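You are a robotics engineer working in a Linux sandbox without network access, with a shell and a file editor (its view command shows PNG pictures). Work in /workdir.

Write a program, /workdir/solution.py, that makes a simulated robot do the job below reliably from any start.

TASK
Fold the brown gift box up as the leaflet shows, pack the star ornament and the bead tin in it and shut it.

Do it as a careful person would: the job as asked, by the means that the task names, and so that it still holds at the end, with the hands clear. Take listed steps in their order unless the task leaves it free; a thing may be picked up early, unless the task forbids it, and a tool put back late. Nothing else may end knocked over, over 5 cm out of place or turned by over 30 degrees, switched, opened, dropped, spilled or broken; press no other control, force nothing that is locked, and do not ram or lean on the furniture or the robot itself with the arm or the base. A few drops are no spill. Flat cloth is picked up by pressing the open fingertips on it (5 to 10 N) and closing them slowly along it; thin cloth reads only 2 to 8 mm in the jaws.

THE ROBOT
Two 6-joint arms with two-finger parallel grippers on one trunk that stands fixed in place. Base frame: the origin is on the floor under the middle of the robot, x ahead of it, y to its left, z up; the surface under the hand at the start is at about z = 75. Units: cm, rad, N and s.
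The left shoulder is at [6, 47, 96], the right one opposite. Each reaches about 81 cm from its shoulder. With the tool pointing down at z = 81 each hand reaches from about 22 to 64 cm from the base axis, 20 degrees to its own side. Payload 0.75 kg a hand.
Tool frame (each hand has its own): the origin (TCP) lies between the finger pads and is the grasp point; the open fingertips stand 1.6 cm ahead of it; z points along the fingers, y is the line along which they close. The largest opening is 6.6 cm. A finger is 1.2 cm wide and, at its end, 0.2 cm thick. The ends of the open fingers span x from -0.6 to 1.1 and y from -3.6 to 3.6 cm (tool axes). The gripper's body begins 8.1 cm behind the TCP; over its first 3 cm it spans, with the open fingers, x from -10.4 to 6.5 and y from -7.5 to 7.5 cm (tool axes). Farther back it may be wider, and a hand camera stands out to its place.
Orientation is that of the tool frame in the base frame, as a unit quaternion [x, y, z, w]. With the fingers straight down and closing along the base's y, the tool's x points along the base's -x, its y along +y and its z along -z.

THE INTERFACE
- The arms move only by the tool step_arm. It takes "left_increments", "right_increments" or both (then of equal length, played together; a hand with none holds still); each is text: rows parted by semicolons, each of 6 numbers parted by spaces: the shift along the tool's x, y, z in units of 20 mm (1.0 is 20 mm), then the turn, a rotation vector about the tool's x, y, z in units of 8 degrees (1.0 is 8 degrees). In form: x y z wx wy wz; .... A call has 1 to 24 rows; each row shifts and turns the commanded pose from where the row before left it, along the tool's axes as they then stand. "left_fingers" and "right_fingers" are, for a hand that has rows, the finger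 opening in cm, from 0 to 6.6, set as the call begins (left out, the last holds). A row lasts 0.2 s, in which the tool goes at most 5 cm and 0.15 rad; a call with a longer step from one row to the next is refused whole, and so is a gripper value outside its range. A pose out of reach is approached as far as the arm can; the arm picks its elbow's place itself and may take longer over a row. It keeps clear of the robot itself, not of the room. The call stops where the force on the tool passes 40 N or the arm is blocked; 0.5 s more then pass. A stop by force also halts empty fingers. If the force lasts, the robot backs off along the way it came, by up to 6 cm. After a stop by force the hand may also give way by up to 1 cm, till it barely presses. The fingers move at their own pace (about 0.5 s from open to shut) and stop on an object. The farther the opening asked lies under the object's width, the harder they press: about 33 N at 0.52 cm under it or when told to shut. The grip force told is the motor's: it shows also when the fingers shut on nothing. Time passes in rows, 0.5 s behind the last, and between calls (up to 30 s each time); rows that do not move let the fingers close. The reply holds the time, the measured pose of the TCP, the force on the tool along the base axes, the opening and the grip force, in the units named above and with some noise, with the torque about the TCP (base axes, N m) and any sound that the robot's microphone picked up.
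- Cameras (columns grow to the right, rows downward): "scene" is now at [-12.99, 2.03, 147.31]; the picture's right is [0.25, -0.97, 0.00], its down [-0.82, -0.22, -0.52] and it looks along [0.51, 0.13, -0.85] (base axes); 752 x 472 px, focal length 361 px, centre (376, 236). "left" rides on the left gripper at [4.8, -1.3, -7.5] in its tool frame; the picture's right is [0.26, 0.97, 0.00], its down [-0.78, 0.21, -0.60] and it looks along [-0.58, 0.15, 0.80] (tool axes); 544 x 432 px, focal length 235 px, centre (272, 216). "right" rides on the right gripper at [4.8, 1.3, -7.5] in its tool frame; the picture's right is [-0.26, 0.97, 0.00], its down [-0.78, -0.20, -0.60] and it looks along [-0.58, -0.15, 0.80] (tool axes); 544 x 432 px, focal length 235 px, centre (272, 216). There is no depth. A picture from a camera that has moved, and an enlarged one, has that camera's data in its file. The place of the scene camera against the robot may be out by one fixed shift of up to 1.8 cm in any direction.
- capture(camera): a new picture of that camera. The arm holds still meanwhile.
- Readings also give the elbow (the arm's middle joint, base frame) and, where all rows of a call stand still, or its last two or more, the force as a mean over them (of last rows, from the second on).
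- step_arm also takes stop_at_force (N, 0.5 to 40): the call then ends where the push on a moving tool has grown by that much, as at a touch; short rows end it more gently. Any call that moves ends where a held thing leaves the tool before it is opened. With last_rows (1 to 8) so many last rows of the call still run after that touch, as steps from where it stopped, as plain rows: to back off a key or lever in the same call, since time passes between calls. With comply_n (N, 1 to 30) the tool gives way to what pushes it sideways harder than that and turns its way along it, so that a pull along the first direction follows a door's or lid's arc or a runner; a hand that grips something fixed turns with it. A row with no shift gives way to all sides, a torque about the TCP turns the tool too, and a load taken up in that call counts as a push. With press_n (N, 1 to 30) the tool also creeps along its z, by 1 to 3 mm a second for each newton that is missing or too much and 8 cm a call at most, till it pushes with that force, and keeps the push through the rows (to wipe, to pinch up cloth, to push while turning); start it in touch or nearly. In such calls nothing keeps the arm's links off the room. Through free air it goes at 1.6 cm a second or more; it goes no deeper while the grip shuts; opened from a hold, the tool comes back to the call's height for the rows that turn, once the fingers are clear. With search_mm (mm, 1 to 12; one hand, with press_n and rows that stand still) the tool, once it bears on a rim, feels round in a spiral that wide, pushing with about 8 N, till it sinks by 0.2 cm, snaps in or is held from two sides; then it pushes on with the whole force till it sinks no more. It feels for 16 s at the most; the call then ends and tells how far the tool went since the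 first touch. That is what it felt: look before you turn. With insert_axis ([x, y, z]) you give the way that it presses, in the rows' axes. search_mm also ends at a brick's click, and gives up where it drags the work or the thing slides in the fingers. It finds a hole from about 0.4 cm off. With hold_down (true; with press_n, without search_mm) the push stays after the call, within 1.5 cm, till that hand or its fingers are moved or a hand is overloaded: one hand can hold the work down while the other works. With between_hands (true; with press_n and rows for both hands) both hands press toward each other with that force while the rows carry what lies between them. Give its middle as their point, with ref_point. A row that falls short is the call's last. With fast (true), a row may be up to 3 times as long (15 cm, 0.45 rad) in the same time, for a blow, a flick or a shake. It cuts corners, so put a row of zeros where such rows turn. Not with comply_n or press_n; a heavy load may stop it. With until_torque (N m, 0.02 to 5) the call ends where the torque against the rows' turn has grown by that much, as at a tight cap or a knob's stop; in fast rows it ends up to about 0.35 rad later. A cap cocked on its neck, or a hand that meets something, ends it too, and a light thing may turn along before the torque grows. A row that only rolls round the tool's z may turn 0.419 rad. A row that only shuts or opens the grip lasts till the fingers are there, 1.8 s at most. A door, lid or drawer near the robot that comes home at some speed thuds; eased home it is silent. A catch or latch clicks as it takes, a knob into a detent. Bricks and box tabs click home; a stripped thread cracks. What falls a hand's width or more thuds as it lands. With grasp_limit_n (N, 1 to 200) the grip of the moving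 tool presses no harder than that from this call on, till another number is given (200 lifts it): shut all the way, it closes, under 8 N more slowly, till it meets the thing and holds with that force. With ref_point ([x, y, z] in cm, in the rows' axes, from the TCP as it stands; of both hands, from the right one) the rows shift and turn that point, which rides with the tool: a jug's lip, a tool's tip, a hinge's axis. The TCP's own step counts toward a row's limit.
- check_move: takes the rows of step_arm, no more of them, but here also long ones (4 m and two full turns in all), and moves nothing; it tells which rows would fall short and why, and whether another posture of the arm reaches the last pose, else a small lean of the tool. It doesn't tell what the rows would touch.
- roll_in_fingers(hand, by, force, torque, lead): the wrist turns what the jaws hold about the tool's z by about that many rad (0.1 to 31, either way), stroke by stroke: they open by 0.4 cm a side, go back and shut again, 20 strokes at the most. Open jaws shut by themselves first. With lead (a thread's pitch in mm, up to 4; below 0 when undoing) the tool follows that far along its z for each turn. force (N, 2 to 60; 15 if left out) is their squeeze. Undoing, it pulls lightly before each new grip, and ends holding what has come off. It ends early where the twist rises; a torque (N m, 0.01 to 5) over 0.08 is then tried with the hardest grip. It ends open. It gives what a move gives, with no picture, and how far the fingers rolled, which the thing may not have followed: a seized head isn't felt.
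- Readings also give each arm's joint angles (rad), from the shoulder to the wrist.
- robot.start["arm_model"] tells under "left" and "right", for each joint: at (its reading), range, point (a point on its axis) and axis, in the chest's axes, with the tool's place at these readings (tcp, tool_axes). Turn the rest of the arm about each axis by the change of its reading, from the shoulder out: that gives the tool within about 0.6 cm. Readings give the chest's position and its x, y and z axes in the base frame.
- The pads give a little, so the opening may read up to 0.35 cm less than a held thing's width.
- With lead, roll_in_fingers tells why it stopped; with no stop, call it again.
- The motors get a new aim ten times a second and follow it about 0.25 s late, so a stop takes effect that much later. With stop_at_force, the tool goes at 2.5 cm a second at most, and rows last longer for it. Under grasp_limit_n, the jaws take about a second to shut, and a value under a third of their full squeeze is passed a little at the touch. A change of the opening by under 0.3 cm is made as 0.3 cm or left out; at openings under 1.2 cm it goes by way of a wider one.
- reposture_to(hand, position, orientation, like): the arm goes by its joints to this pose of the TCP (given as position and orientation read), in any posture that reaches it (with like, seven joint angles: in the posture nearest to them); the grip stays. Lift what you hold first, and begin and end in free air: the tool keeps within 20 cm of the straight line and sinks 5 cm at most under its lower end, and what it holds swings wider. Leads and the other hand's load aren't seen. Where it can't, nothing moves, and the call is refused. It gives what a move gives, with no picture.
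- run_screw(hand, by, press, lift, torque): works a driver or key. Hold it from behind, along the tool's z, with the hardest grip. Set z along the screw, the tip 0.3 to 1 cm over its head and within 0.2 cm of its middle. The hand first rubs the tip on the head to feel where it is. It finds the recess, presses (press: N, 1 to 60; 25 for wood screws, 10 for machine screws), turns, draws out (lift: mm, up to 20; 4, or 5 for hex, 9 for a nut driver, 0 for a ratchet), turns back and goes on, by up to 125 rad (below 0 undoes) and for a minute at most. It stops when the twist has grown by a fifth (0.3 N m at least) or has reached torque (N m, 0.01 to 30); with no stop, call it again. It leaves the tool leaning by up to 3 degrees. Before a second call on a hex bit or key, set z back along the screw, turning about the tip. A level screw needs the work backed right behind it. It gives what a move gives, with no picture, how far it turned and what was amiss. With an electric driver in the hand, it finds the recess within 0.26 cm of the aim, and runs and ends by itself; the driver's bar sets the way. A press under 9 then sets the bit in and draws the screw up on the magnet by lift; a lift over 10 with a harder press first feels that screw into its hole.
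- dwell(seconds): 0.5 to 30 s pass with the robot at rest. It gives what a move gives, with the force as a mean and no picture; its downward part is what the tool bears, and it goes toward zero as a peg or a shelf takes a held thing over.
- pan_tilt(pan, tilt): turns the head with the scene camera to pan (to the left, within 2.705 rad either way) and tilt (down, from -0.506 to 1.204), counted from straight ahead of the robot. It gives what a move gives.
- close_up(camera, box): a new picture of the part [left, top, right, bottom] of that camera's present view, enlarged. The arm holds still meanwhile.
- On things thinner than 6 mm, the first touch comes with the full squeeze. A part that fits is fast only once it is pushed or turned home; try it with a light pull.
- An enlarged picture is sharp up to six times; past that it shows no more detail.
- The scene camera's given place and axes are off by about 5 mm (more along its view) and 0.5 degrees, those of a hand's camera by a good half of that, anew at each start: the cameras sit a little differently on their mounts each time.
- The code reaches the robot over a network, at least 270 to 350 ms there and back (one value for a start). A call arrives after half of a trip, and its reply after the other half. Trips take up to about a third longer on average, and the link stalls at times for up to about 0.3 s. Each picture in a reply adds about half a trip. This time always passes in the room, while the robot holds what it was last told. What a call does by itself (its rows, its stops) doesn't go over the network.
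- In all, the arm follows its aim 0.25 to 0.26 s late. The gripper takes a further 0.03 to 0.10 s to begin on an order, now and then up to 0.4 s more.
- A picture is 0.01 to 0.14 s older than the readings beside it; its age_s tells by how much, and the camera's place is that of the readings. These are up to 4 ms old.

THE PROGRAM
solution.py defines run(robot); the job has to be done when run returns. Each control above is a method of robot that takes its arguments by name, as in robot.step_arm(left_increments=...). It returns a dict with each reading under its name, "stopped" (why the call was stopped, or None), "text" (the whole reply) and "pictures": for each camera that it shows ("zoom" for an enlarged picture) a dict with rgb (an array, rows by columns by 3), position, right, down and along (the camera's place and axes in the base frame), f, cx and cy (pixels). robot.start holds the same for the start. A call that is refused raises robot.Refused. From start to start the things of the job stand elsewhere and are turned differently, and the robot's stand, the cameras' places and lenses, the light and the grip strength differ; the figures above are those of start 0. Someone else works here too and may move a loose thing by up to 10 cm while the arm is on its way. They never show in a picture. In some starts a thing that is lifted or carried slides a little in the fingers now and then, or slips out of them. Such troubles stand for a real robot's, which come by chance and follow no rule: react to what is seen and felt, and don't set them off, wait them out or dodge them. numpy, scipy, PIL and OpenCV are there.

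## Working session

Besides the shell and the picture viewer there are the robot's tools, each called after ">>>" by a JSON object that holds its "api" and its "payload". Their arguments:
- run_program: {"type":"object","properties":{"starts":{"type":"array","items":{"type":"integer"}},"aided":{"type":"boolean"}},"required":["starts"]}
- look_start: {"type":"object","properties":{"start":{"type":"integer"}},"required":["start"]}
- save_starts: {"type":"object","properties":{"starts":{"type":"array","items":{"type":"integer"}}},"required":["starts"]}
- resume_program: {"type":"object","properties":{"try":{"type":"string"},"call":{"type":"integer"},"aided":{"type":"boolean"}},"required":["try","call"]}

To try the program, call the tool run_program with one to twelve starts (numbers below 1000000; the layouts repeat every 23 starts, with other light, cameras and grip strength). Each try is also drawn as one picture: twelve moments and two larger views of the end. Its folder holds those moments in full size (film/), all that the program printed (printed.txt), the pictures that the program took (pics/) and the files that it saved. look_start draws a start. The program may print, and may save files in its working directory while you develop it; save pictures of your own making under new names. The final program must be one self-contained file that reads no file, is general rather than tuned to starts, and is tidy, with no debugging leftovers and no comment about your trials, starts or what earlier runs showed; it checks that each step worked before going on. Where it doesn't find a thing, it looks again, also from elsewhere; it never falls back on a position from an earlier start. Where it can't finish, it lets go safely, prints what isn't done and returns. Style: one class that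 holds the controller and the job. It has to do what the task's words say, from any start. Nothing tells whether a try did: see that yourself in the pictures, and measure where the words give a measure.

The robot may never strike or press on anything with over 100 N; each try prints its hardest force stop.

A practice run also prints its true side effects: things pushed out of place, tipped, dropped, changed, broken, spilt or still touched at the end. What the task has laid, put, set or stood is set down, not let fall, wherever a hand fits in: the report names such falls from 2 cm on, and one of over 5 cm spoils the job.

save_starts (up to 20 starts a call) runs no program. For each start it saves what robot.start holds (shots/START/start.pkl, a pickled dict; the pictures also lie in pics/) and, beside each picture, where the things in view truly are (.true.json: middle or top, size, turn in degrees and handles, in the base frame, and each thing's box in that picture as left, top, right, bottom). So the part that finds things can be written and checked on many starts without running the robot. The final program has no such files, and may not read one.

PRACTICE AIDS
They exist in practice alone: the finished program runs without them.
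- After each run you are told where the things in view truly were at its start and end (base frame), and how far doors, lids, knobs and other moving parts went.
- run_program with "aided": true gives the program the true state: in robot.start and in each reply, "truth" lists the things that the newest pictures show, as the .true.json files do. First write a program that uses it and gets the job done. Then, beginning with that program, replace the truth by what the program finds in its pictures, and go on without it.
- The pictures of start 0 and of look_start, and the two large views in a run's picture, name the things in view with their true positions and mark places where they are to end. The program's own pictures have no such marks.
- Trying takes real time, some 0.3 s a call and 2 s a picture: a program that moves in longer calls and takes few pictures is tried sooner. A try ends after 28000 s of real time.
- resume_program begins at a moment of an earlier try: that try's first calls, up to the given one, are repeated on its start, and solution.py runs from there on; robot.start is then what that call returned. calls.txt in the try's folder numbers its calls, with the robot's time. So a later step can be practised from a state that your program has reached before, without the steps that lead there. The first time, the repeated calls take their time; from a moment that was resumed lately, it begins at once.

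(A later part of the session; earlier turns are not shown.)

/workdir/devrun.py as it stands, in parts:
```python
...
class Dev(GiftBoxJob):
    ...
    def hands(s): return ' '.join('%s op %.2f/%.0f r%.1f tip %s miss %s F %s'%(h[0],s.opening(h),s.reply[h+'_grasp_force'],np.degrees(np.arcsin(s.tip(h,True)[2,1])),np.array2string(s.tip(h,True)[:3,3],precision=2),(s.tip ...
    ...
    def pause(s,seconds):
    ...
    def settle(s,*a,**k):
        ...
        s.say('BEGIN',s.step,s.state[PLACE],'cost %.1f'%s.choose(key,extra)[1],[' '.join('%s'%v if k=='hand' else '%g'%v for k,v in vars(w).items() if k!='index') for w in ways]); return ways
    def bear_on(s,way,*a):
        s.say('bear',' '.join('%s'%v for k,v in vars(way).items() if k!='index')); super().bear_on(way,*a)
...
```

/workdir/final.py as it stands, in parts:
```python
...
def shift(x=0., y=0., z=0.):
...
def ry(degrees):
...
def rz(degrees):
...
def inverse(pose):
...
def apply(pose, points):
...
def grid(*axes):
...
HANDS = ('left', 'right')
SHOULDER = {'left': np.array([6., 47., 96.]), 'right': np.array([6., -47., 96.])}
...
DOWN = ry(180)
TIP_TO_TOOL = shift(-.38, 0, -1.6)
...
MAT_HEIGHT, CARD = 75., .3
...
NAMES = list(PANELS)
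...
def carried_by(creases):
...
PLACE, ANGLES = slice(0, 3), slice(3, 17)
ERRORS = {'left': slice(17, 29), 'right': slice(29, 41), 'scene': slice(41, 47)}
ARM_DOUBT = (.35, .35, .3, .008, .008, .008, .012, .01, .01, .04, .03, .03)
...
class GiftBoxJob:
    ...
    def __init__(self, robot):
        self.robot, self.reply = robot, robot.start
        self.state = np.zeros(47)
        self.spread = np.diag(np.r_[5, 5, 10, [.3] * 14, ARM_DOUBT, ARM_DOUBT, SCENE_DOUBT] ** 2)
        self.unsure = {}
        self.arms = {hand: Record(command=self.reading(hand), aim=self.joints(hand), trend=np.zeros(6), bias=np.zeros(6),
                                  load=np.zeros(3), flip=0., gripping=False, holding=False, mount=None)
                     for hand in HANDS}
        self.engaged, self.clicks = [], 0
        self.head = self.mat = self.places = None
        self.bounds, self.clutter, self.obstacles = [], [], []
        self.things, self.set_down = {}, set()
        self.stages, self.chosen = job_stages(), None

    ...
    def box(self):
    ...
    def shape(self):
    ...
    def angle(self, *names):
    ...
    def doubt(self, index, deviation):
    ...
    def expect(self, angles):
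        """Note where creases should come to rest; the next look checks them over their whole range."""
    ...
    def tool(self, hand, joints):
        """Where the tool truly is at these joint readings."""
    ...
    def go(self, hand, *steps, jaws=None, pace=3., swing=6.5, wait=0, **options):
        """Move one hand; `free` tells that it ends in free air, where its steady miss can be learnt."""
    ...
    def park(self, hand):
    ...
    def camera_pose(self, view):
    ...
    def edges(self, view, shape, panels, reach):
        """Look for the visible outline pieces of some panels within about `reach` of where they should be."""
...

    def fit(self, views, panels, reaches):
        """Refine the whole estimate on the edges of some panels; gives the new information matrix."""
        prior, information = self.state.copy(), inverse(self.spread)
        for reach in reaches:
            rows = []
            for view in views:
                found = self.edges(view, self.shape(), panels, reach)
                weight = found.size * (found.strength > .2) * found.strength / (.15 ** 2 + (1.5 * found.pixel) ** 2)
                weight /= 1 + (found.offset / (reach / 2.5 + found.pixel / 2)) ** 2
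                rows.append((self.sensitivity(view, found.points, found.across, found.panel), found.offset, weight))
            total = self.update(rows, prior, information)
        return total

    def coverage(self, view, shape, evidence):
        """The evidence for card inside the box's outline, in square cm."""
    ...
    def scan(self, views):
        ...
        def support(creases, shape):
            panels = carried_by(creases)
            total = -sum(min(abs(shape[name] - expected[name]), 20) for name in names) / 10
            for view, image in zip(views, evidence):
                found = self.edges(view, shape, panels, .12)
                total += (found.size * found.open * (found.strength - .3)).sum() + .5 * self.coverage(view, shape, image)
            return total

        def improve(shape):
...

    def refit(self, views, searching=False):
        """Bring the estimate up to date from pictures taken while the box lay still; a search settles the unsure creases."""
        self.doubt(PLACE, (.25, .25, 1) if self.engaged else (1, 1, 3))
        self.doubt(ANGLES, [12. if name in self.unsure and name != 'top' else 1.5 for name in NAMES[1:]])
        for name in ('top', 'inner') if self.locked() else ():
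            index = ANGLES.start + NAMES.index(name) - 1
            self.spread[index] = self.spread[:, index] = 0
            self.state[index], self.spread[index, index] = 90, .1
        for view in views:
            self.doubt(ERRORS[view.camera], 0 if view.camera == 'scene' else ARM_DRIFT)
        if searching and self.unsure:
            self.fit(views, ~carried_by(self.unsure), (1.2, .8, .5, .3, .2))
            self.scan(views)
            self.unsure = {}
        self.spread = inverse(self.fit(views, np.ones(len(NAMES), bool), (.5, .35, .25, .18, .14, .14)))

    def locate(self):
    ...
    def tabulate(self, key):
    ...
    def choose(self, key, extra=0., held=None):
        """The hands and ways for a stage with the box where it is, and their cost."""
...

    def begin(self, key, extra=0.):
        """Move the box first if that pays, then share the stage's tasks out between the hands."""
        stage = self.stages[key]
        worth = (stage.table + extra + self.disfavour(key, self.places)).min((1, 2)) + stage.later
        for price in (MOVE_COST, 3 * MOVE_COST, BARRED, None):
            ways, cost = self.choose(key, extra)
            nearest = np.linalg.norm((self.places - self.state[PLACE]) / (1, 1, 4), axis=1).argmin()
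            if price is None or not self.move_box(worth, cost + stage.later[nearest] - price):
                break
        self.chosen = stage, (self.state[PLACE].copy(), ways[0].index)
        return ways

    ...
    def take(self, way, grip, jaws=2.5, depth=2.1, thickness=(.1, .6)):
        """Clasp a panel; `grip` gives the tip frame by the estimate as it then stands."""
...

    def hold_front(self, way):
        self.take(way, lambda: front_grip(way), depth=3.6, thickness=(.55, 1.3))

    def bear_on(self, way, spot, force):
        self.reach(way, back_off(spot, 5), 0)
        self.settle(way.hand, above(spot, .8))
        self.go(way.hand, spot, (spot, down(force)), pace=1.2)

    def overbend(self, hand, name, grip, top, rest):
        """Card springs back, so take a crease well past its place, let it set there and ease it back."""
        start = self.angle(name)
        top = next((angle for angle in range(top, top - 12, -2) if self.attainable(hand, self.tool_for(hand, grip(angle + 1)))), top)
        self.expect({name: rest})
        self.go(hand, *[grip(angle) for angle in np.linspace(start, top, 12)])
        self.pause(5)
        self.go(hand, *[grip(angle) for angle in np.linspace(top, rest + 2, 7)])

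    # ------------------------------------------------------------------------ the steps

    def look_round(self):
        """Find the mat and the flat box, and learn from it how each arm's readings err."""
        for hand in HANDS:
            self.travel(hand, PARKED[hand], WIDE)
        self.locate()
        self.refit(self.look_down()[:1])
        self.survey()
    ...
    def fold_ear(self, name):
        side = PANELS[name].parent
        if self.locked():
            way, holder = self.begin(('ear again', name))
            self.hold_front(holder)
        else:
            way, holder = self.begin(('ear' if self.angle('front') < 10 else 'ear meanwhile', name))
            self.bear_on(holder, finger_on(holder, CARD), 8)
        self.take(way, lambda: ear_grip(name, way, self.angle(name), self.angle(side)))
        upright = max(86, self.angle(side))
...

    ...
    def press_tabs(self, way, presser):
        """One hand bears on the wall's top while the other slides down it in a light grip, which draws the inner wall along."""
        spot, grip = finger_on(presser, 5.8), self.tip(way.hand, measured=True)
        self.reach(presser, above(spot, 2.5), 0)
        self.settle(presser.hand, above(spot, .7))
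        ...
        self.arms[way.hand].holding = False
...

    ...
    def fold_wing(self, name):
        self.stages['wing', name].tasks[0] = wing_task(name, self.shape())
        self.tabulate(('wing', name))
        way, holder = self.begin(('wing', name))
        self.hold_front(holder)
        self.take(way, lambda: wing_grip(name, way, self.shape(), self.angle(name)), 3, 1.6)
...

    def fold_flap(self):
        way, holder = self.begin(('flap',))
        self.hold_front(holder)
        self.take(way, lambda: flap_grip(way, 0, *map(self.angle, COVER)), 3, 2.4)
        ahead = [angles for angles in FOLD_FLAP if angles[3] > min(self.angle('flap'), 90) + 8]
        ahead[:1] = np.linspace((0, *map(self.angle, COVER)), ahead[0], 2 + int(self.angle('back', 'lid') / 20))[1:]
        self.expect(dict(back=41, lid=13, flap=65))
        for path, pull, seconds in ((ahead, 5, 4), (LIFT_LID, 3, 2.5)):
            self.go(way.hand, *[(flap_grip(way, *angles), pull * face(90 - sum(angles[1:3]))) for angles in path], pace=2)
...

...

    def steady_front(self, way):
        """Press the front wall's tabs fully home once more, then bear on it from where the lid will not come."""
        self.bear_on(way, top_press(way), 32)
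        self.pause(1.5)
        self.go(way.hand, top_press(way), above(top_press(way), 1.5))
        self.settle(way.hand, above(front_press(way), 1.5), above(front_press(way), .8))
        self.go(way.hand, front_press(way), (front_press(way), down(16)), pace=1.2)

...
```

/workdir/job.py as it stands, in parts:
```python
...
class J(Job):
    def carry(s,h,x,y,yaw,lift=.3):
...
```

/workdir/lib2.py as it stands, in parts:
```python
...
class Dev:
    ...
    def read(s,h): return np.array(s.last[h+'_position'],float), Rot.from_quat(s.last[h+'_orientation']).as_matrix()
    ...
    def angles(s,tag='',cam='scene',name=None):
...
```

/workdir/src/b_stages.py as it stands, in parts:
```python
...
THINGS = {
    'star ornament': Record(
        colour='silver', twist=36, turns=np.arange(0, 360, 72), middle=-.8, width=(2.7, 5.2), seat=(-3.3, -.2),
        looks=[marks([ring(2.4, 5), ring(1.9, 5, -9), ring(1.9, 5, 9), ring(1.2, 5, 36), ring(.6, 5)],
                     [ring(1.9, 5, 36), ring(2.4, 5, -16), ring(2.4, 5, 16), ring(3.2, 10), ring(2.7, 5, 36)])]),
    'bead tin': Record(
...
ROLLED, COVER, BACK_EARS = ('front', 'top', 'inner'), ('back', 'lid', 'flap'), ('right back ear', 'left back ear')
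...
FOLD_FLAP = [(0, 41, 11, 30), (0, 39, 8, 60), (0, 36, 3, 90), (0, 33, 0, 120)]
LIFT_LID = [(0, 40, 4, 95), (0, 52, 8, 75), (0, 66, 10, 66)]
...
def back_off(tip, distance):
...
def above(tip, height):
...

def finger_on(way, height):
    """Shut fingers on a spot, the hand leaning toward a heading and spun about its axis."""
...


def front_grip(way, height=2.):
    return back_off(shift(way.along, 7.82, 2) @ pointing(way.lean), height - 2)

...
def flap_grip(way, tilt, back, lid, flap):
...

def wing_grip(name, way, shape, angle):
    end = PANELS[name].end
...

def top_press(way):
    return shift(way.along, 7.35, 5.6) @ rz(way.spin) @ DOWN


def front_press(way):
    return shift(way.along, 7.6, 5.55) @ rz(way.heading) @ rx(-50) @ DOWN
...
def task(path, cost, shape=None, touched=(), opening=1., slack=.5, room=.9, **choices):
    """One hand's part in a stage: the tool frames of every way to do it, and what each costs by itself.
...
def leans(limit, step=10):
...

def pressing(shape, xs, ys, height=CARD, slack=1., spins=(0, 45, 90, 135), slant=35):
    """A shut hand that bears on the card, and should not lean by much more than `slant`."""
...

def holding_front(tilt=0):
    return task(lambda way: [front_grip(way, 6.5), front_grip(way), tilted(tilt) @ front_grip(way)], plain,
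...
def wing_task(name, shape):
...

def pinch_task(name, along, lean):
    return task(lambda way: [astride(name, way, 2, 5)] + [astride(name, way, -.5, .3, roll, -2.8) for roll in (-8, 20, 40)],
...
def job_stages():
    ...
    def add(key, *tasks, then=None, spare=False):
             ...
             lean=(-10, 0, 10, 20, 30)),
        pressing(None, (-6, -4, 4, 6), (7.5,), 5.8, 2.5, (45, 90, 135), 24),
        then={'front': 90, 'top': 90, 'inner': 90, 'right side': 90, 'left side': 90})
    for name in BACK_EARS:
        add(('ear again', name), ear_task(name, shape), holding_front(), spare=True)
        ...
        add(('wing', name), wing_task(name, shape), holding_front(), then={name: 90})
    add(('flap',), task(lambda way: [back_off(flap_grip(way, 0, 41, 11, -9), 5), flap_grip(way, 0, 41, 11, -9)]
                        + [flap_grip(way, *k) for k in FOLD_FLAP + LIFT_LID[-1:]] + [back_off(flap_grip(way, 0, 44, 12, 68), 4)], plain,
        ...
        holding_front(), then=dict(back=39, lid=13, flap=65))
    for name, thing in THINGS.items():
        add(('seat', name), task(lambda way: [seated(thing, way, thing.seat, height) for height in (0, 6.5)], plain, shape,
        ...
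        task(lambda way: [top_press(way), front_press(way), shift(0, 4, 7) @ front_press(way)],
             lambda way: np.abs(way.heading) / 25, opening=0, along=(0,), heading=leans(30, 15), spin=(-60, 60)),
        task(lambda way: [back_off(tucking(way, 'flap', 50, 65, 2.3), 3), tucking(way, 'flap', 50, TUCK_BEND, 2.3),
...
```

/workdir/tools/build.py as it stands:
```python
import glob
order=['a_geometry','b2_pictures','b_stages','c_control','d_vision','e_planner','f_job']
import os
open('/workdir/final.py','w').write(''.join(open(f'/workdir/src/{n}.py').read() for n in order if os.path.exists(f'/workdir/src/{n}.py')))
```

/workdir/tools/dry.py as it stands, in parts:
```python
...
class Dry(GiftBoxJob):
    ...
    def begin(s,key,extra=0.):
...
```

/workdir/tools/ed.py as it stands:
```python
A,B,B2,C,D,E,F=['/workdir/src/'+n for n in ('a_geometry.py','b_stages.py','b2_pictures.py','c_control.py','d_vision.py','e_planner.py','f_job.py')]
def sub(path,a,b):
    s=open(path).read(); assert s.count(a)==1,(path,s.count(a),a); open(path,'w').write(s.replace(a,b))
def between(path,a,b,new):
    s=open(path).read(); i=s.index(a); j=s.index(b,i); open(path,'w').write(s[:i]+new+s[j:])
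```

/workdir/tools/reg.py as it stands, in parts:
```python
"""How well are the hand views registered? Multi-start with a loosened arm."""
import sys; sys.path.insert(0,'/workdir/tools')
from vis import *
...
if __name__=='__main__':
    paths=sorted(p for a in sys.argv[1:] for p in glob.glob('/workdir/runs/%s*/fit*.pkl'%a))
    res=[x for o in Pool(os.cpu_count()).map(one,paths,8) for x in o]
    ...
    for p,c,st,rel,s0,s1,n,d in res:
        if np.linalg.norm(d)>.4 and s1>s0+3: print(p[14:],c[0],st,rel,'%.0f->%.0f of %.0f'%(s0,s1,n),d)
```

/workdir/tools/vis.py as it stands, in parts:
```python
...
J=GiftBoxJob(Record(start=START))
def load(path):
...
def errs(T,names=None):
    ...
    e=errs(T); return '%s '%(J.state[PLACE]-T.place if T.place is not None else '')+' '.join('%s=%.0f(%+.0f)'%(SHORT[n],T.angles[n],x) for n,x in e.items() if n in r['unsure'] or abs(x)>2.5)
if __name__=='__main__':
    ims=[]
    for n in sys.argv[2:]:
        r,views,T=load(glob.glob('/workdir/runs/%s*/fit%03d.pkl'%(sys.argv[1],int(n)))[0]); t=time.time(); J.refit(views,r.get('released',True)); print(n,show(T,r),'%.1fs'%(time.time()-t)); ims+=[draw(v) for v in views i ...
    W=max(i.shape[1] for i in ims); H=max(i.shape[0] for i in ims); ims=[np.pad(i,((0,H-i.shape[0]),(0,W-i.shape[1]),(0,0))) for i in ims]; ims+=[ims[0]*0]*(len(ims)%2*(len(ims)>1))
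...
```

```bash
cd /workdir; cp -r src old/src_082; python - <<'E'
import sys; sys.path.insert(0,'/workdir/tools')
from ed import *
sub(D,'''    def fit(self, views, panels, reaches):
        """Refine the whole estimate on the edges of some panels; gives the new information matrix."""
        prior, information = self.state.copy(), inverse(self.spread)
''','''    def agreement(self, view, shape, panels):
        """The length of outline that a picture shows just where it should be, less what is missing there."""
        found = self.edges(view, shape, panels, .12)
        return (found.size * found.open * (found.strength - .3)).sum()

    def fit(self, views, panels, reaches, nudge=0.):
        """Refine the whole estimate on the edges of some panels; gives the new information matrix."""
        prior, information = self.state.copy(), inverse(self.spread)
        self.state += nudge
''')
sub(D,'''            panels = carried_by(creases)
            total = -sum(min(abs(shape[name] - expected[name]), 20) for name in names) / 10
            for view, image in zip(views, evidence):
                found = self.edges(view, shape, panels, .12)
                total += (found.size * found.open * (found.strength - .3)).sum() + .5 * self.coverage(view, shape, image)
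            return total
''','''            seen = sum(self.agreement(view, shape, carried_by(creases)) + .5 * self.coverage(view, shape, image)
                       for view, image in zip(views, evidence))
            return seen - sum(min(abs(shape[name] - expected[name]), 20) for name in names) / 10
''')
sub(D,'''    def refit(self, views, searching=False):''','''    def register(self, views):
        """Fit all panels. In a new posture an arm may err by more than the search for edges reaches, so try other starts too."""
        state, spread, panels = self.state, self.spread, np.ones(len(NAMES), bool)

        def outcome(view=None, aside=None):
            self.state, self.spread, nudge = state.copy(), spread.copy(), np.zeros(len(state))
            if view:
                self.doubt(ERRORS[view.camera], np.multiply(ARM_DOUBT, .7))
                nudge[ERRORS[view.camera]][:3] = self.camera_pose(view)[:3, :2] @ aside
            information = self.fit(views, panels, (.5, .35, .25, .18, .14, .14), nudge)
            return sum(self.agreement(each, self.shape(), panels) for each in views) - 6 * bool(view), self.state, information

        outcomes = [outcome()] + [outcome(view, aside) for view in views if view.camera in HANDS
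                                  for aside in grid(*[(-.9, 0, .9)] * 2)]
        _, self.state, information = max(outcomes, key=lambda result: result[0])
        self.spread = inverse(information)

    def refit(self, views, searching=False):''')
sub(D,'''        self.spread = inverse(self.fit(views, np.ones(len(NAMES), bool), (.5, .35, .25, .18, .14, .14)))
''','''        self.register(views)
''')
E
python tools/build.py; cat > tools/seq.py <<'E'
"""Sequential replay: arm errors are carried by the replay, the box prior is the saved one."""
import sys; sys.path.insert(0,'/workdir/tools')
from vis import *
from multiprocessing import Pool
ALL=np.ones(len(NAMES),bool)
def ratio(v):
    f=J.edges(v,J.shape(),ALL,.12); return (f.size*f.open*(f.strength-.3)).sum(),(f.size*f.open).sum()
def tip(v): return (inverse(J.box())@J.tool(v.camera,v.joints)@inverse(TIP_TO_TOOL))[:3,3]
def one(d):
    cv2.setNumThreads(1); out=[]; carry=None; T0=time.time()
    for path in sorted(glob.glob(d+'/fit*.pkl')):
        r,views,T=load(path); n=int(path[-7:-4]); J.engaged=r['engaged']; J.clicks=int(J.angle('inner')>85 and J.angle('front')>80)
        if n>3: J.state[17:]=carry[0][17:]; J.spread=carry[1]
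        J.refit(views,r['released']); carry=J.state.copy(),J.spread.copy()
        e=errs(T); worst=max(e,key=lambda k:abs(e[k])) if e else None
        for v in views:
            if v.camera=='scene': continue
            J.state=r['after'].copy(); s0,m=ratio(v); t0=tip(v); J.state=carry[0].copy(); s1,m1=ratio(v)
            out.append((path[14:],v.camera,r['step'],r['released'],s0,s1,m,m1,tip(v)-t0))
    return out,(time.time()-T0)/n
if __name__=='__main__':
    dirs=sorted(p for a in sys.argv[1:] for p in glob.glob('/workdir/runs/%s*'%a) if os.path.isdir(p))
    R=Pool(2).map(one,dirs,1); res=[x for o,_ in R for x in o]; print('s/fit',np.mean([t for _,t in R]))
    for p,c,st,rel,s0,s1,m,m1,d in res:
        if np.linalg.norm(d)>float(os.environ.get('D',.6)) or (s1/max(m1,1)<.15 and m1>15): print(p,c[0],st,rel,'%.0f->%.0f of %.0f'%(s0,s1,m1),d)
    for k,m in((4,6),(5,7)): print(np.percentile([x[k]/max(x[m],1) for x in res],(.5,1,2,5,10,25,50)).round(2))
E
time OMP_NUM_THREADS=1 OPENBLAS_NUM_THREADS=1 python tools/seq.py 082_start114 082_start113 079_start82 079_start70
```

```text
s/fit 1.5519505063113739
079_start70/fit014.pkl l ear right back ear False 6->15 of 47 [-0.7 -0.1  0.1]
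079_start70/fit016.pkl l ear right back ear True 14->22 of 52 [-0.8 -0.  -0.1]
079_start70/fit017.pkl l ear left back ear False 11->16 of 36 [-0.8  0.   0.2]
079_start70/fit025.pkl l ear right front ear False -3->12 of 23 [-0.9  0.   0.1]
079_start82/fit018.pkl l ear right back ear False 7->19 of 43 [0.8 0.2 0.3]
079_start82/fit020.pkl l ear right back ear True 8->20 of 43 [0.8 0.2 0.4]
079_start82/fit021.pkl l ear left back ear False 3->11 of 27 [0.7 0.1 0.2]
079_start82/fit030.pkl l ear right front ear False -4->16 of 26 [ 0.6 -0.1 -0.1]
079_start82/fit039.pkl r curl False 6->22 of 32 [-0.7  0.6 -0. ]
082_start113/fit004.pkl l pinch right side False -7->30 of 85 [-1.3  0.2 -0.1]
082_start113/fit005.pkl l pinch right side True 9->34 of 92 [-0.8 -0.3  0.1]
082_start113/fit020.pkl l ear right back ear False 4->12 of 19 [ 0.1 -1.1 -0. ]
082_start114/fit009.pkl r pinch right side False 8->24 of 44 [0.1 2.2 0. ]
082_start114/fit010.pkl r pinch right side True 10->25 of 49 [0.1 2.2 0.1]
082_start114/fit026.pkl r ear right back ear False 1->27 of 55 [-0.8  1.7  0.4]
082_start114/fit031.pkl r ear left back ear False -14->24 of 74 [-1.3  2.4  0.2]
082_start114/fit032.pkl r ear left back ear True -8->31 of 79 [-1.3  2.2 -0.1]
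082_start114/fit034.pkl r ear left back ear False -8->30 of 79 [-1.3  1.9 -0.1]
082_start114/fit035.pkl r ear left back ear True -10->32 of 81 [-1.3  2.1 -0. ]
082_start114/fit037.pkl r ear left back ear False -8->30 of 78 [-1.3  2.2 -0. ]
082_start114/fit038.pkl r ear left back ear True -12->24 of 74 [-1.5  2.3 -0.1]
082_start114/fit040.pkl r ear left back ear False -10->28 of 74 [-1.5  2.3 -0.1]
082_start114/fit041.pkl r ear left back ear True -11->32 of 76 [-1.5  2.3 -0.1]
[-0.2 -0.1 -0.1  0.2  0.3  0.4  0.5]
[0.2 0.3 0.3 0.3 0.3 0.4 0.5]
real	4m18.217s
user	7m24.941s
sys	0m0.371s
```

```bash
cd /workdir; python - <<'E'
import sys; sys.path.insert(0,'/workdir/tools')
from ed import *
between(D,'    def agreement(','    def fit(','''    def agreement(self, view, shape, panels, par=.3):
        """By how much a picture shows the outline just where it should be, over a share of its length that counts as par."""
        found = self.edges(view, shape, panels, .12)
        return (found.size * found.open * (found.strength - par)).sum()

''')
between(D,'        outcomes = [outcome()]','    def refit(','''        best = outcome()
        for view, distance in product(views, (.9, 1.8)):
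            self.state = best[1]
            if view.camera in HANDS and self.agreement(view, self.shape(), panels, .8 - distance / 9) < 0:
                best = max([best] + [outcome(view, aside) for aside in grid(*[(-distance, 0, distance)] * 2)], key=lambda result: result[0])
        self.state, self.spread = best[1], inverse(best[2])

''')
E
sed -n 1,22p src/a_geometry.py
```

```text
"""Fold the gift box, pack the star ornament and the bead tin in it, and shut it.

Lengths are in cm, forces in N, joint angles in rad, all other angles in degrees.
Poses are 4x4 matrices. The box frame lies on the mat under the middle of the base,
its y toward the front wall. A tip frame lies between the ends of the fingers and has
the tool's axes, give or take a half turn. All paths are tip frames in the box frame.
"""
import re
from functools import partial
from types import SimpleNamespace as Record

import cv2
import numpy as np
from scipy.spatial.distance import cdist
from scipy.spatial.transform import Rotation

# ---------------------------------------------------------------------------- poses and margins

BARRED = 20  # the cost of what cannot be done


def shift(x=0., y=0., z=0.):
```

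```bash
cd /workdir; python - <<'E'
import sys; sys.path.insert(0,'/workdir/tools')
from ed import *
between(D,'            return sum(self.agreement(each','    def refit(','''            score = sum(self.agreement(each, self.shape(), panels) for each in views) - 6 * bool(view)
            return Record(score=score, state=self.state, spread=inverse(information))

        best = outcome()
        for view in views:
            for distance, par in ((.9, .7), (1.8, .6)) if view.camera in HANDS else ():
                self.state = best.state
                if self.agreement(view, self.shape(), panels, par) < 0:
                    others = [outcome(view, aside) for aside in grid(*[(-distance, 0, distance)] * 2)]
                    best = max(best, *others, key=lambda result: result.score)
        self.state, self.spread = best.state, best.spread

''')
E
python tools/build.py; (time OMP_NUM_THREADS=1 OPENBLAS_NUM_THREADS=1 python tools/seq.py 082 > /tmp/seq082.txt) 2>&1 | grep real; cat /tmp/seq082.txt | grep -v start114
```

```text
real	8m22.810s
s/fit 1.1477435225791497
082_start100/fit058.pkl l wing right wing False 20->26 of 60 [ 0.2 -0.2  0.6]
082_start100/fit060.pkl l wing right wing True 19->24 of 55 [ 0.3 -0.2  0.6]
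082_start100/fit061.pkl l wing left wing False 18->22 of 65 [ 0.3 -0.1  0.7]
082_start100/fit063.pkl l wing left wing True 19->22 of 57 [ 0.3 -0.1  0.6]
082_start100/fit064.pkl l wing left wing False 21->29 of 61 [0.3 0.  0.6]
082_start100/fit069.pkl l seat star ornament True -3->-4 of 16 [-0.   0.1  0.3]
082_start103/fit004.pkl r pinch right side False 5->28 of 52 [-0.   1.1  0. ]
082_start103/fit027.pkl r ear right front ear False 7->5 of 41 [0.  0.1 0. ]
082_start103/fit055.pkl l ear again left back ear False 7->3 of 41 [ 0.1 -0.1  0.1]
082_start103/fit057.pkl l ear again left back ear True 8->5 of 38 [ 0.1 -0.1  0.1]
082_start109/fit071.pkl l shut True -13->-12 of 52 [-0. -0.  0.]
082_start111/fit062.pkl l flap False 8->10 of 84 [ 0.  -0.  -0.2]
082_start111/fit063.pkl l flap True 2->8 of 78 [-0.3  0.1 -0.2]
082_start111/fit064.pkl l flap False 5->7 of 73 [-0.1  0.1 -0.2]
082_start111/fit065.pkl l flap True 6->6 of 75 [-0.1  0.1 -0.3]
082_start113/fit004.pkl l pinch right side False -7->30 of 85 [-1.3  0.2 -0.1]
082_start113/fit005.pkl l pinch right side True 9->34 of 92 [-0.8 -0.3  0.1]
082_start113/fit020.pkl l ear right back ear False 4->12 of 19 [ 0.1 -1.1 -0. ]
082_start94/fit004.pkl r pinch right side False -3->26 of 46 [ 1.4  0.1 -0. ]
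082_start96/fit065.pkl l seat bead tin False 2->1 of 27 [-0. -0. -0.]
082_start97/fit020.pkl l ear right back ear False 0->11 of 21 [-0.4  1.2  0.3]
[-0.1 -0.1  0.1  0.3  0.3  0.4  0.5]
[0.  0.1 0.2 0.3 0.4 0.4 0.5]
```

```bash
cd /workdir; python tools/top.py 082 2>&1 | cut -c1-230 | head -14; python tools/top.py 079 2>&1 | cut -c1-230| head -12; python tools/press.py 082 2>&1 | cut -c1-250 | head -30
```

```text
082_start100 roll#51:4 roll#52:55 roll#53:80 back#55:78 back#57:76 rightw#60:74 leftwi#65:71 flap#67:73 flap#68:52 seatst#69:41
082_start103 roll#45:16 roll#46:58 roll#47:92 earaga#52:90 earaga#54:88 back#59:85 leftwi#65:82 seatst#72:80 shut#76:94
082_start104 roll#51:2 roll#52:44 roll#53:90 roll#55:88 earaga#58:86 back#62:82 rightw#67:79 leftwi#72:77 flap#77:75 shut#83:89
082_start109 roll#45:5 roll#46:58 roll#47:90 back#49:86 rightw#54:83 leftwi#60:80 shut#69:91 flap#73:89 flap#77:86 flap#79:84 flap#83:81 flap#87:78
082_start111 roll#43:4 roll#44:58 roll#45:82 back#47:78 back#49:76 rightw#52:74 leftwi#57:71 flap#60:55 flap#61:41
082_start112 roll#43:1 roll#44:53 roll#45:90 back#47:87 rightw#50:85 rightw#55:82 flap#61:79 shut#67:90
082_start113 roll#45:9 roll#46:57 roll#47:92 back#49:89 rightw#52:87 rightw#57:84 flap#63:81 shut#69:92
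082_start114 
/082_start94 roll#51:16 roll#52:58 roll#53:92 back#55:90 rightw#58:88 leftwi#63:86 flap#66:84 shut#72:90
/082_start95 roll#48:9 roll#49:57 roll#50:93 back#52:91 back#54:89 rightw#57:87 flap#63:84 shut#69:94
/082_start96 roll#47:14 roll#48:56 roll#49:93 back#51:90 rightw#54:88 leftwi#59:85 shut#68:90
/082_start97 roll#45:9 roll#46:51 roll#47:79 back#49:76 back#51:74 leftwi#57:72 flap#62:54
/079_start69 roll#45:13 roll#46:58 roll#47:92 back#49:90 rightw#52:88 rightw#54:86 leftwi#60:84 flap#63:82 shut#69:91
/079_start70 roll#42:15 roll#43:57 roll#45:36 roll#49:12 roll#57:58 roll#58:92 back#60:89 rightw#65:87 rightw#68:85 flap#74:82 shut#80:94
/079_start72 roll#46:9 roll#47:58 roll#48:93 back#50:90 rightw#55:87 leftwi#60:85 flap#64:82 seatst#68:79 shut#72:90
/079_start75 roll#43:1 roll#44:48 roll#45:93 back#47:90 rightw#51:88 rightw#55:85 leftwi#60:82 flap#65:80 shut#71:93
/079_start76 roll#63:12 roll#64:58 roll#65:92 back#67:90 back#69:88 rightw#72:86 leftwi#77:84 flap#80:82 flap#82:80 shut#88:90
/079_start79 roll#43:17 roll#44:57 roll#45:93 earaga#48:91 earaga#51:89 back#53:87 rightw#58:84 flap#64:81 shut#70:92
/079_start82 roll#49:11 roll#50:58 roll#51:92 back#53:89 back#55:87 rightw#61:84 flap#67:82 seatbe#73:80 shut#75:90
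/079_start83 roll#43:16 roll#44:59 roll#45:93 back#47:90 rightw#52:87 leftwi#58:84 shut#67:93
/079_start84 roll#45:16 roll#46:58 roll#47:92 earaga#50:90 earaga#52:87 back#57:83 rightw#62:81 flap#68:78 shut#74:92
/079_start85 roll#49:15 roll#50:57 roll#51:92 back#53:90 back#55:88 rightw#58:86 leftwi#64:83 flap#67:80 shut#77:90
082_start100 -6 7.5 4 225 135 0 7.12,5.48 CLICK 6.36,3.80 6.16,3.47
082_start103 6 7.5 4 0 135 0 7.67,5.81 CLICK 7.52,5.51 7.39,5.40
082_start104 -6 7.5 20 225 45 0 7.58,5.56 CLICK 7.41,5.23 7.34,5.17
082_start109 -6 7.5 4 180 135 180 7.53,5.70 CLICK 7.38,5.44 7.31,5.34
082_start111 -6 7.5 20 225 45 0 7.31,5.29 CLICK 6.81,4.09 6.75,3.98
082_start112 -6 7.5 4 180 135 180 7.48,5.56 CLICK 7.22,5.33 7.19,5.20
082_start113 -6 7.5 4 180 135 180 7.58,5.65 CLICK 7.37,5.38 7.27,5.27
082_start94/ -6 7.5 4 180 45 0 7.47,5.67 7.34,5.58 7.34,5.53 7.31,5.47 CLICK 7.30,5.45 7.22,5.34
082_start95/ 6 7.5 4 315 135 0 7.22,5.37 CLICK 7.06,5.07 6.97,4.92
082_start96/ -6 7.5 4 180 45 0 7.40,5.52 CLICK 7.15,5.21 7.13,5.11
082_start97/ -6 7.5 20 225 45 0 7.34,5.29 CLICK 6.70,3.89 6.63,3.78
```

```bash
cd /workdir; cat tools/dry.py; grep -h "BEGIN roll" runs/08[2]_*/log.txt runs/079_*/log.txt | cut -c1-170
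```

```text
"""kinematic dry run of final.py with perfect vision: python tools/dry.py starts..."""
import sys,pickle,json,time,os; sys.path.insert(0,'/workdir')
os.environ['OMP_NUM_THREADS']=os.environ['OPENBLAS_NUM_THREADS']='1'
import numpy as np
from final import *
np.set_printoptions(precision=1,suppress=True,linewidth=200)
def truth(s):
    T={}
    for c in ('scene','left','right'):
        t=json.load(open(f'/workdir/shots/{s}/pics/000_{c}.true.json'))
        for k in (t if isinstance(t,list) else t['things']): T[k['name']]=k
    return T
class Robot:
    class Refused(Exception): pass
    def __init__(s,n):
        s.start=pickle.load(open(f'/workdir/shots/{n}/start.pkl','rb')); s.T=truth(n)
        s.now={k:v for k,v in s.start.items() if k!='pictures'}; s.now['text']='time_s'; s.now['stopped']=None; s.t=0; s.calls=0; s.pics=0
    def step_arm(s,**a):
        for h in HANDS:
            if h+'_increments' in a:
                p=np.array(s.now[h+'_position']); R=Rotation.from_quat(s.now[h+'_orientation']); rows=a[h+'_increments'].split(';'); assert len(rows)<=24
                for r in rows:
                    v=np.array(r.split(),float); assert np.linalg.norm(v[:3])<2.5 and np.linalg.norm(v[3:])*8<8.59
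                    p=p+R.apply(2*v[:3]); R=R*Rotation.from_rotvec(np.radians(8*v[3:]))
                s.now[h+'_position']=p.tolist(); s.now[h+'_orientation']=R.as_quat().tolist()
                if h+'_fingers' in a: assert 0<=a[h+'_fingers']<=6.6; s.now[h+'_opening']=max(.2,a[h+'_fingers'])
        s.t+=len(rows)*.2+.85; s.calls+=1; return dict(s.now)
    def capture(s,camera): s.t+=.5; s.pics+=1; return dict(s.now,pictures={camera:s.start['pictures'][camera]})
    def dwell(s,seconds): s.t+=seconds; s.calls+=1; return dict(s.now)
    def check_move(s,**a): return dict(text='')
    def pan_tilt(s,**a): return dict(s.now)
V=os.environ.get('V')
class Dry(GiftBoxJob):
    def compensate(s,hand,joints,force):
        super().compensate(hand,joints,force); return forward(hand,joints)[-1]
    def snap(s,*a): s.robot.pics+=1
    extra=0
    def opening(s,h): return super().opening(h)+s.extra
    def pinch(s,*a):
        s.extra=.8
        try: super().pinch(*a)
        finally: s.extra=0
    clicks=property(lambda s:1,lambda s,v:None)
    def look_down(s): return None,True
    def refit(s,*a,**k): s.unsure.clear()
    def seize(s,hand,*a,**k): super().seize(hand,-1,9)
    def survey(s):
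        if s.mat is None or not s.clutter:
            keep=s.state.copy(); s.state[PLACE]=0; super().survey(); s.state=keep
            T=s.robot.T; b=dict(centre=(np.array(T['bead tin']['centre'])+T['star ornament']['centre'])/2,yaw=T['bead tin']['yaw']); s.clutter=[block((-4.5,-9.5,-1),(4.5,9.5,2.4),shift(*b['centre'][:2],75)@rz(b['yaw']))]
            s.obstacles=s.bounds+[(f,l-.5,h+.5) for f,l,h in s.clutter]
        return True
    def sight_box(s,*a):
        b=s.robot.T['brown gift box']; s.state[PLACE]=*b['centre'][:2],b['yaw']%360-180; return 1
    def find_thing(s,name,view,guess,spans):
        if spans[0]==4: return Record(place=np.array(guess),height=75.3)
        t=s.robot.T[name]; return Record(place=np.array([*t['centre'][:2],t['yaw']+90]),height=75.6)
    def plan(s):
        t=time.time(); super().plan(); print(' plan %.0fs'%(time.time()-t),len(s.places),'mat',s.mat.ravel(),'box',s.state[PLACE]); s.worst=[]
    def begin(s,key,extra=0.):
        ways=super().begin(key,extra); c=s.weigh(key,s.state[None,PLACE])[0][0][ways[0].index]; s.worst.append((round(float(c),1),key))
        if V: print('  ',key,s.state[PLACE],'cost %.1f best %.1f'%(c,s.stages[key].table.min()),[' '.join(str(v) for k,v in vars(w).items() if k!='index') for w in ways])
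        return ways
    def haul(s,hand,*a):
        p=s.state[PLACE].copy(); super().haul(hand,*a); s.hauls=getattr(s,'hauls',0)+1
        if V: print('   haul',hand,p,'->',s.state[PLACE])
if __name__=='__main__':
    for n in sys.argv[1:]:
        print('start',n); t=time.time(); r=Robot(int(n)); d=Dry(r); d.run()
        print(' robot time %.0f calls %d pics %d real %.0f hauls %d'%(r.t,r.calls,r.pics,time.time()-t,getattr(d,'hauls',0)),'worst',sorted(d.worst)[::-1][:5],flush=True)
[391 898s] BEGIN roll [35.7 -1.8  8.3] cost 2.0 ['left 5 10 0', 'right 0 180', 'right -6 7.5 4 225 135 0']
[338 800s] BEGIN roll [ 36.5 -17.7  -7.2] cost 5.1 ['left 0 -40 180', 'right 0 180', 'right 6 7.5 4 0 135 0']
[413 947s] BEGIN roll [39.7  3.1 21.2] cost 2.2 ['left 5 10 0', 'right 0 180', 'right -6 7.5 20 225 45 0']
[344 796s] BEGIN roll [37.5 -4.2 22.9] cost 2.0 ['left 5 10 0', 'right 0 180', 'right -6 7.5 4 180 135 180']
[339 777s] BEGIN roll [36.9  2.6 14.7] cost 2.2 ['left 5 10 0', 'right 0 180', 'right -6 7.5 20 225 45 0']
[334 765s] BEGIN roll [37.6 -4.  23.3] cost 1.9 ['left 5 10 0', 'right 0 180', 'right -6 7.5 4 180 135 180']
[350 803s] BEGIN roll [38.4 -3.3 22.7] cost 1.8 ['left 5 10 0', 'right 0 180', 'right -6 7.5 4 180 135 180']
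[399 926s] BEGIN roll [38.1 -8.8 38. ] cost 2.3 ['left 2.5 30 0', 'right 0 180', 'right -6 7.5 4 180 45 0']
[374 837s] BEGIN roll [ 37.  -13.1   0.4] cost 2.8 ['left 0 -40 180', 'right 0 180', 'right 6 7.5 4 315 135 0']
[363 865s] BEGIN roll [37.4 -5.4 30.8] cost 1.8 ['left 2.5 20 0', 'right 0 180', 'right -6 7.5 4 180 45 0']
[356 841s] BEGIN roll [37.6  2.4 22.6] cost 2.2 ['left 5 10 0', 'right 0 180', 'right -6 7.5 20 225 45 0']
[355 819s] BEGIN roll [40.  -3.4 31.2] cost 1.8 ['left 2.5 20 0', 'right 0 180', 'right -6 7.5 4 180 45 0']
[331 752s] BEGIN roll [ 43.5 -10.2  52.8] cost 3.4 ['left 2.5 30 0', 'right 0 180', 'right -6 7.5 4 180 45 0']
[400 878s] BEGIN roll [ 39.7 -11.4   8. ] cost 3.6 ['left 0 -40 180', 'right 0 180', 'right 6 7.5 20 270 45 0']
[476 1025s] BEGIN roll [ 39.8 -14.2   0.1] cost 5.4 ['left 0 -40 180', 'right 0 180', 'right 6 7.5 4 225 135 0']
[364 830s] BEGIN roll [ 37.6 -13.1   0.5] cost 2.8 ['left 0 -40 180', 'right 0 180', 'right 6 7.5 4 270 135 0']
[339 780s] BEGIN roll [42.8 -1.9 23.3] cost 2.3 ['left 5 10 0', 'right 0 180', 'right -6 7.5 4 225 135 180']
[506 1188s] BEGIN roll [40.   2.1 30.1] cost 2.5 ['left 5 10 0', 'right 0 180', 'right -4 7.5 20 180 45 0']
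[330 758s] BEGIN roll [35.7 -5.7  8.5] cost 2.3 ['left 5 0 0', 'right 10 180', 'right -6 7.5 20 180 135 0']
[373 823s] BEGIN roll [ 38.1 -14.8  -0. ] cost 3.7 ['left 0 -40 180', 'right 0 180', 'right 6 7.5 4 315 135 0']
[325 729s] BEGIN roll [ 37.4 -14.8   0.2] cost 3.5 ['left 0 -40 180', 'right 0 180', 'right 6 7.5 4 315 135 0']
[347 816s] BEGIN roll [42.3 -8.8 52.8] cost 3.3 ['left 2.5 30 0', 'right 0 180', 'right -6 7.5 4 180 45 0']
[372 842s] BEGIN roll [41.6 -5.5 44.7] cost 2.0 ['left 2.5 30 0', 'right 0 180', 'right -6 7.5 4 180 45 0']
```

```bash
cd /workdir; for d in runs/079_* runs/082_*; do awk '/BEGIN shut/{f=1;b=$0} f&&/move/&&/0.00\/2/{ if (match($0,/F \[[^]]*\]/)) {s=substr($0,RSTART+3,RLENGTH-4); n=split(s,a," "); if (a[3]>18) {print substr(b,12,45), substr($0,12,90); f=0}}}' $d/log.txt; done
```

```text
 BEGIN shut [36.7  2.5  9.4] cost 0.7 ['right    move l op 0.00/26 r0.3 tip [-0.14  7.43  5.27] miss [-0.1  0.1 -0.3] F [ 1 -3 28]
 BEGIN shut [39.6 -6.   0.8] cost 0.6 ['right    move l op 0.00/24 r0.6 tip [-0.03  7.23  5.31] miss [-0.  -0.1 -0.3] F [  7 -10  33]
 BEGIN shut [37.3 -8.2  7.7] cost 0.8 ['right    move l op 0.00/22 r0.4 tip [-0.08  7.54  5.41] miss [-0.1  0.2 -0.2] F [ 1 -3 30]
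 BEGIN shut [40.6  5.8 -0. ] cost 0.3 ['right    move l op 0.00/26 r0.1 tip [0.02 7.29 5.35] miss [ 0.  -0.1 -0.2] F [ 3 -5 30]
 BEGIN shut [41.5  8.1  7.5] cost 0.3 ['right    move l op 0.00/20 r0.4 tip [0.15 7.45 5.44] miss [ 0.2  0.1 -0.2] F [ 3 -3 27]
 BEGIN shut [35.  -1.7  0.8] cost 0.3 ['right    move l op 0.00/22 r0.3 tip [0.14 7.42 5.49] miss [ 0.1  0.1 -0.1] F [ 5 -5 28]
 BEGIN shut [ 37.9 -10.4  15. ] cost 4.0 ['ri    move l op 0.00/20 r-0.1 tip [0.31 7.47 5.31] miss [ 0.3  0.1 -0.3] F [ 2 -4 29]
 BEGIN shut [35.7 -7.4 -7.4] cost 0.3 ['right    move l op 0.00/26 r0.7 tip [-0.04  7.49  5.44] miss [-0.   0.1 -0.2] F [ 1  1 29]
 BEGIN shut [40.8 -5.6 -0.1] cost 1.5 ['right    move l op 0.00/22 r0.2 tip [-0.04  7.37  5.34] miss [-0.   0.  -0.3] F [ 4 -7 32]
 BEGIN shut [ 41.3  -1.1 -14.9] cost 0.2 ['ri    move l op 0.00/22 r0.7 tip [0.22 7.72 5.32] miss [ 0.2  0.4 -0.3] F [ 5 -4 31]
 BEGIN shut [ 41.2  -1.6 -15.5] cost 0.2 ['ri    move l op 0.00/25 r-0.1 tip [0.02 7.55 5.18] miss [ 0.   0.2 -0.4] F [ 1 -1 28]
 BEGIN shut [ 43.5   1.  -13. ] cost 1.9 ['ri    move l op 0.00/24 r-0.1 tip [-0.14  7.55  5.15] miss [-0.1  0.2 -0.5] F [ 2 -1 30]
 BEGIN shut [43.3 -1.1  7.9] cost 1.2 ['right    move l op 0.00/22 r0.2 tip [-0.03  7.5   5.22] miss [-0.   0.1 -0.4] F [ 2 -6 34]
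 BEGIN shut [43.4  3.4  7.8] cost 3.5 ['right    move l op 0.00/24 r0.6 tip [-0.18  7.39  5.21] miss [-0.2  0.  -0.4] F [ 1 -5 28]
 BEGIN shut [ 34.8 -10.4  -7.1] cost 2.3 ['ri    move l op 0.00/21 r-0.2 tip [0.11 7.32 5.37] miss [ 0.1 -0.  -0.2] F [ 3 -8 34]
 BEGIN shut [37.5 -2.7  1.9] cost 1.1 ['right    move l op 0.00/24 r0.3 tip [-0.07  7.6   5.35] miss [-0.1  0.3 -0.2] F [ 2 -2 27]
 BEGIN shut [39.7 -2.1  1. ] cost 0.3 ['right    move l op 0.00/22 r0.3 tip [0.05 7.27 5.39] miss [ 0.1 -0.1 -0.2] F [ 4 -5 28]
 BEGIN shut [36.5  2.6  8.3] cost 0.4 ['right    move l op 0.00/24 r0.5 tip [0.07 7.26 5.4 ] miss [ 0.1 -0.1 -0.2] F [ 2 -5 31]
 BEGIN shut [38.  -5.4  9. ] cost 0.8 ['right    move l op 0.00/25 r0.1 tip [-0.19  7.4   5.41] miss [-0.2  0.1 -0.2] F [ 2 -4 28]
 BEGIN shut [35.4 -9.6  1.2] cost 1.7 ['right    move l op 0.00/23 r-0.3 tip [0.   7.38 5.47] miss [ 0.   0.  -0.1] F [ 4 -7 31]
 BEGIN shut [37.1 -1.7  7.7] cost 0.7 ['right    move l op 0.00/24 r0.2 tip [0.19 7.36 5.38] miss [ 0.2  0.  -0.2] F [ 4 -8 31]
```

```bash
cd /workdir; python - <<'E'
import sys; sys.path.insert(0,'/workdir/tools')
from ed import *
between(B,'def top_press(way):','def front_press(','''def top_press(way):
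    return shift(way.along, 7.53, 5.6) @ ry(way.lean) @ rz(way.spin) @ DOWN


''')
between(B,'def pressing(shape','def holding_front(','''def pressing(shape, xs, ys):
    return task(lambda way: [back_off(finger_on(way), 3), finger_on(way)],
                lambda way: (way.lean / 35) ** 2 + np.abs(way.x) / 30, shape, ('base',), 0, 1, 1.6,
                x=xs, y=ys, lean=(4, 20, 34, 46), heading=range(0, 360, 45), spin=(0, 45, 90, 135))


def pressing_top(along):
    return task(lambda way: [above(top_press(way), 3), top_press(way)], lambda way: (way.lean / 24) ** 2 + np.abs(way.along) / 30,
                opening=0, slack=2.5, along=along, lean=leans(36, 12), spin=(45, 90, 135))


''')
between(B,'def finger_on(way, height):','def front_grip(','''def finger_on(way):
    """Shut fingers on a spot of the flat card, the hand leaning toward a heading and spun about its axis."""
    return shift(way.x, way.y, CARD) @ rz(way.heading) @ ry(way.lean) @ rz(way.spin - way.heading) @ DOWN


''')
sub(B,'''        pressing(None, (-6, -4, 4, 6), (7.5,), 5.8, 2.5, (45, 90, 135), 24),
        then={'front': 90, 'top': 90, 'inner': 90, 'right side': 90, 'left side': 90})
''','''        pressing_top((-6, -4, 4, 6)),
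        then={'front': 90, 'top': 90, 'inner': 90, 'right side': 90, 'left side': 90})
    add(('press',), pressing_top((-3, 0, 3)), spare=True)
''')
sub(B,"along=(0,), heading=leans(30, 15), spin=(-60, 60))","along=(0,), lean=(0,), heading=leans(30, 15), spin=(-60, 60))")
between(B,"    add(('flap',), task(","    for name, thing in THINGS.items():","""    add(('flap',), flap_task({**shape, 'flap': -9}), holding_front(), then=dict(back=39, lid=13, flap=65))
""")
sub(B,'def pinch_task(','''def flap_task(shape):
    def path(way):
        grips = [flap_grip(way, *angles) for angles in flap_folding(shape) + LIFT_LID[-1:]]
        return [back_off(grips[0], 5), *grips, back_off(flap_grip(way, 0, 44, 12, 68), 4)]

    return task(path, plain, {**shape, 'back': 35, 'lid': 5}, ('flap',), .3, along=(-4, -2, 0, 2, 4), lean=leans(40, 8))


def pinch_task(''')
sub(B,'def wing_grip(','''def flap_folding(shape):
    """The angles by which the flap is folded in from where it stands, while the lid is drawn open."""
    ahead = [angles for angles in FOLD_FLAP if angles[3] > min(shape['flap'], 90) + 8]
    return [*np.linspace((0, *(shape[name] for name in COVER)), ahead[0], 1 + int((shape['back'] + shape['lid']) / 30 + 1)), *ahead[1:]]


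def wing_grip(''')
s=open(F).read(); s=s.replace('finger_on(holder, CARD)','finger_on(holder)'); open(F,'w').write(s)
between(F,'    def fold_flap(self):','        self.expect(dict(back=41, lid=13, flap=65))','''    def fold_flap(self):
        way, holder = self.begin(('flap',), task=flap_task(self.shape()))
        self.hold_front(holder)
        self.take(way, lambda: flap_grip(way, 0, *map(self.angle, COVER)), 3, 2.4)
        folding = flap_folding(self.shape())[1:]
''')
sub(F,'((ahead, 5, 4),','((folding, 5, 4),')
sub(F,'''        self.stages['wing', name].tasks[0] = wing_task(name, self.shape())
        self.tabulate(('wing', name))
        way, holder = self.begin(('wing', name))
''','''        way, holder = self.begin(('wing', name), task=wing_task(name, self.shape()))
''')
sub(E,'''    def begin(self, key, extra=0.):
        """Move the box first if that pays, then share the stage's tasks out between the hands."""
        stage = self.stages[key]
''','''    def begin(self, key, extra=0., task=None):
        """Move the box first if that pays, then share the stage's tasks out between the hands; `task` replaces the leading one."""
        stage = self.stages[key]
        if task:
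            stage.tasks[0] = task
            self.tabulate(key)
''')
between(F,'    def hold_front(self, way):','    def bear_on(','''    def hold_front(self, way):
        """Each grip on the front wall works its tabs a little loose, so they are pressed home again from time to time."""
        if self.grips_left <= 0:
            (presser,), _ = self.choose(('press',))
            self.press_top(presser)
            self.park(presser.hand)
        self.grips_left -= 1
        self.take(way, lambda: front_grip(way), depth=3.6, thickness=(.55, 1.3))

    def on_top(self, way):
        """A loaded finger drifts toward its shoulder, so it is set down on the farther part of the front wall's top."""
        return shift(y=-.18 * np.sign(apply(inverse(self.box()), [SHOULDER[way.hand]])[0, 1])) @ top_press(way)

    def press_top(self, way):
        spot = self.on_top(way)
        self.bear_on(way, spot, 32)
        self.pause(1.5)
        height = self.tip(way.hand, measured=True)[2, 3]
        self.go(way.hand, spot, above(spot, 1.5))
        if height < 4.7:
            self.stages['press', ].failures.append((self.state[PLACE].copy(), (way.index[0], 0)))
            raise RuntimeError('the finger has slipped off the front wall')
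        self.grips_left = 4

''')
between(F,'    def steady_front(self, way):',"        self.settle(way.hand, above(front_press(way), 1.5)",'''    def steady_front(self, way):
        """Press the front wall's tabs fully home once more, then bear on it from where the lid will not come."""
        self.press_top(way)
''')
sub(F,'spot, grip = finger_on(presser, 5.8), self.tip(way.hand, measured=True)','spot, grip = above(self.on_top(presser), .2), self.tip(way.hand, measured=True)')
sub(C,'self.engaged, self.clicks = [], 0','self.engaged, self.clicks, self.grips_left = [], 0, 0')
sub('/workdir/devrun.py',"    def begin(s,key,extra=0.):\n        ways=super().begin(key,extra)","    def begin(s,key,extra=0.,**k):\n        ways=super().begin(key,extra,**k)")
sub('/workdir/tools/dry.py',"    def begin(s,key,extra=0.):\n        ways=super().begin(key,extra)","    def begin(s,key,extra=0.,**k):\n        ways=super().begin(key,extra,**k)")
E
python tools/build.py; (V=1 python tools/dry.py 3 11 > /tmp/d1.txt 2>&1 &  V=1 python tools/dry.py 8 15 > /tmp/d2.txt 2>&1; wait); grep -h "start\|roll\|flap\|robot\|Try\|Not\|Stop\|Error" /tmp/d1.txt /tmp/d2.txt | cut -c1-200
```

```text
start 3
   ('roll',) [ 37.5 -14.5   0. ] cost 3.3 best 3.3 ['left 0.0 -40.0 180.0', 'right 0.0 180.0', 'right 6.0 0.0 135.0 0.0']
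   ('flap',) [ 35.5 -10.    7.5] cost 1.3 best 1.1 ['right 0.0 0.0 180.0', 'left 0.0 -20.0 180.0']
 robot time 1101 calls 413 pics 89 real 64 hauls 8 worst [(4.1, ('ear', 'right front ear')), (4.0, ('ear', 'left front ear')), (3.3, ('roll',)), (2.6, ('wing', 'left wing')), (2.5, ('seat', 'bead tin'
start 11
   ('roll',) [ 36.  -14.5  45. ] cost 3.8 best 3.5 ['left 2.5 30.0 0.0', 'right 0.0 180.0', 'right -6.0 0.0 45.0 0.0']
   ('flap',) [ 34.  -11.5   7.5] cost 1.1 best 1.1 ['right -4.0 0.0 180.0', 'left 0.0 -10.0 180.0']
 robot time 1123 calls 422 pics 93 real 73 hauls 10 worst [(4.0, ('ear', 'right front ear')), (3.8, ('roll',)), (3.2, ('ear', 'left front ear')), (2.4, ('back',)), (2.1, ('wing', 'left wing'))]
start 8
   ('roll',) [38.  -0.  22.5] cost 1.8 best 2.1 ['left 2.5 20.0 0.0', 'right 0.0 180.0', 'right -6.0 -12.0 45.0 0.0']
   ('flap',) [38. -0. 15.] cost 1.7 best 1.0 ['right 4.0 8.0 180.0', 'left 0.0 10.0 0.0']
 robot time 1046 calls 390 pics 87 real 94 hauls 7 worst [(2.5, ('pinch', 'right side')), (2.4, ('back',)), (2.3, ('pinch', 'right side')), (2.3, ('pinch', 'right side')), (1.8, ('roll',))]
start 15
   ('roll',) [ 44.  -10.   52.5] cost 3.2 best 3.4 ['left 2.5 30.0 0.0', 'right 0.0 180.0', 'right -6.0 0.0 45.0 0.0']
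   ('flap',) [42. -7. -0.] cost 2.2 best 1.6 ['right -2.0 16.0 180.0', 'left -4.0 -20.0 180.0']
 robot time 1126 calls 421 pics 91 real 81 hauls 9 worst [(6.8, ('ear', 'left front ear')), (5.2, ('ear', 'right front ear')), (4.2, ('seat', 'star ornament')), (3.2, ('roll',)), (2.8, ('shut',))]
```

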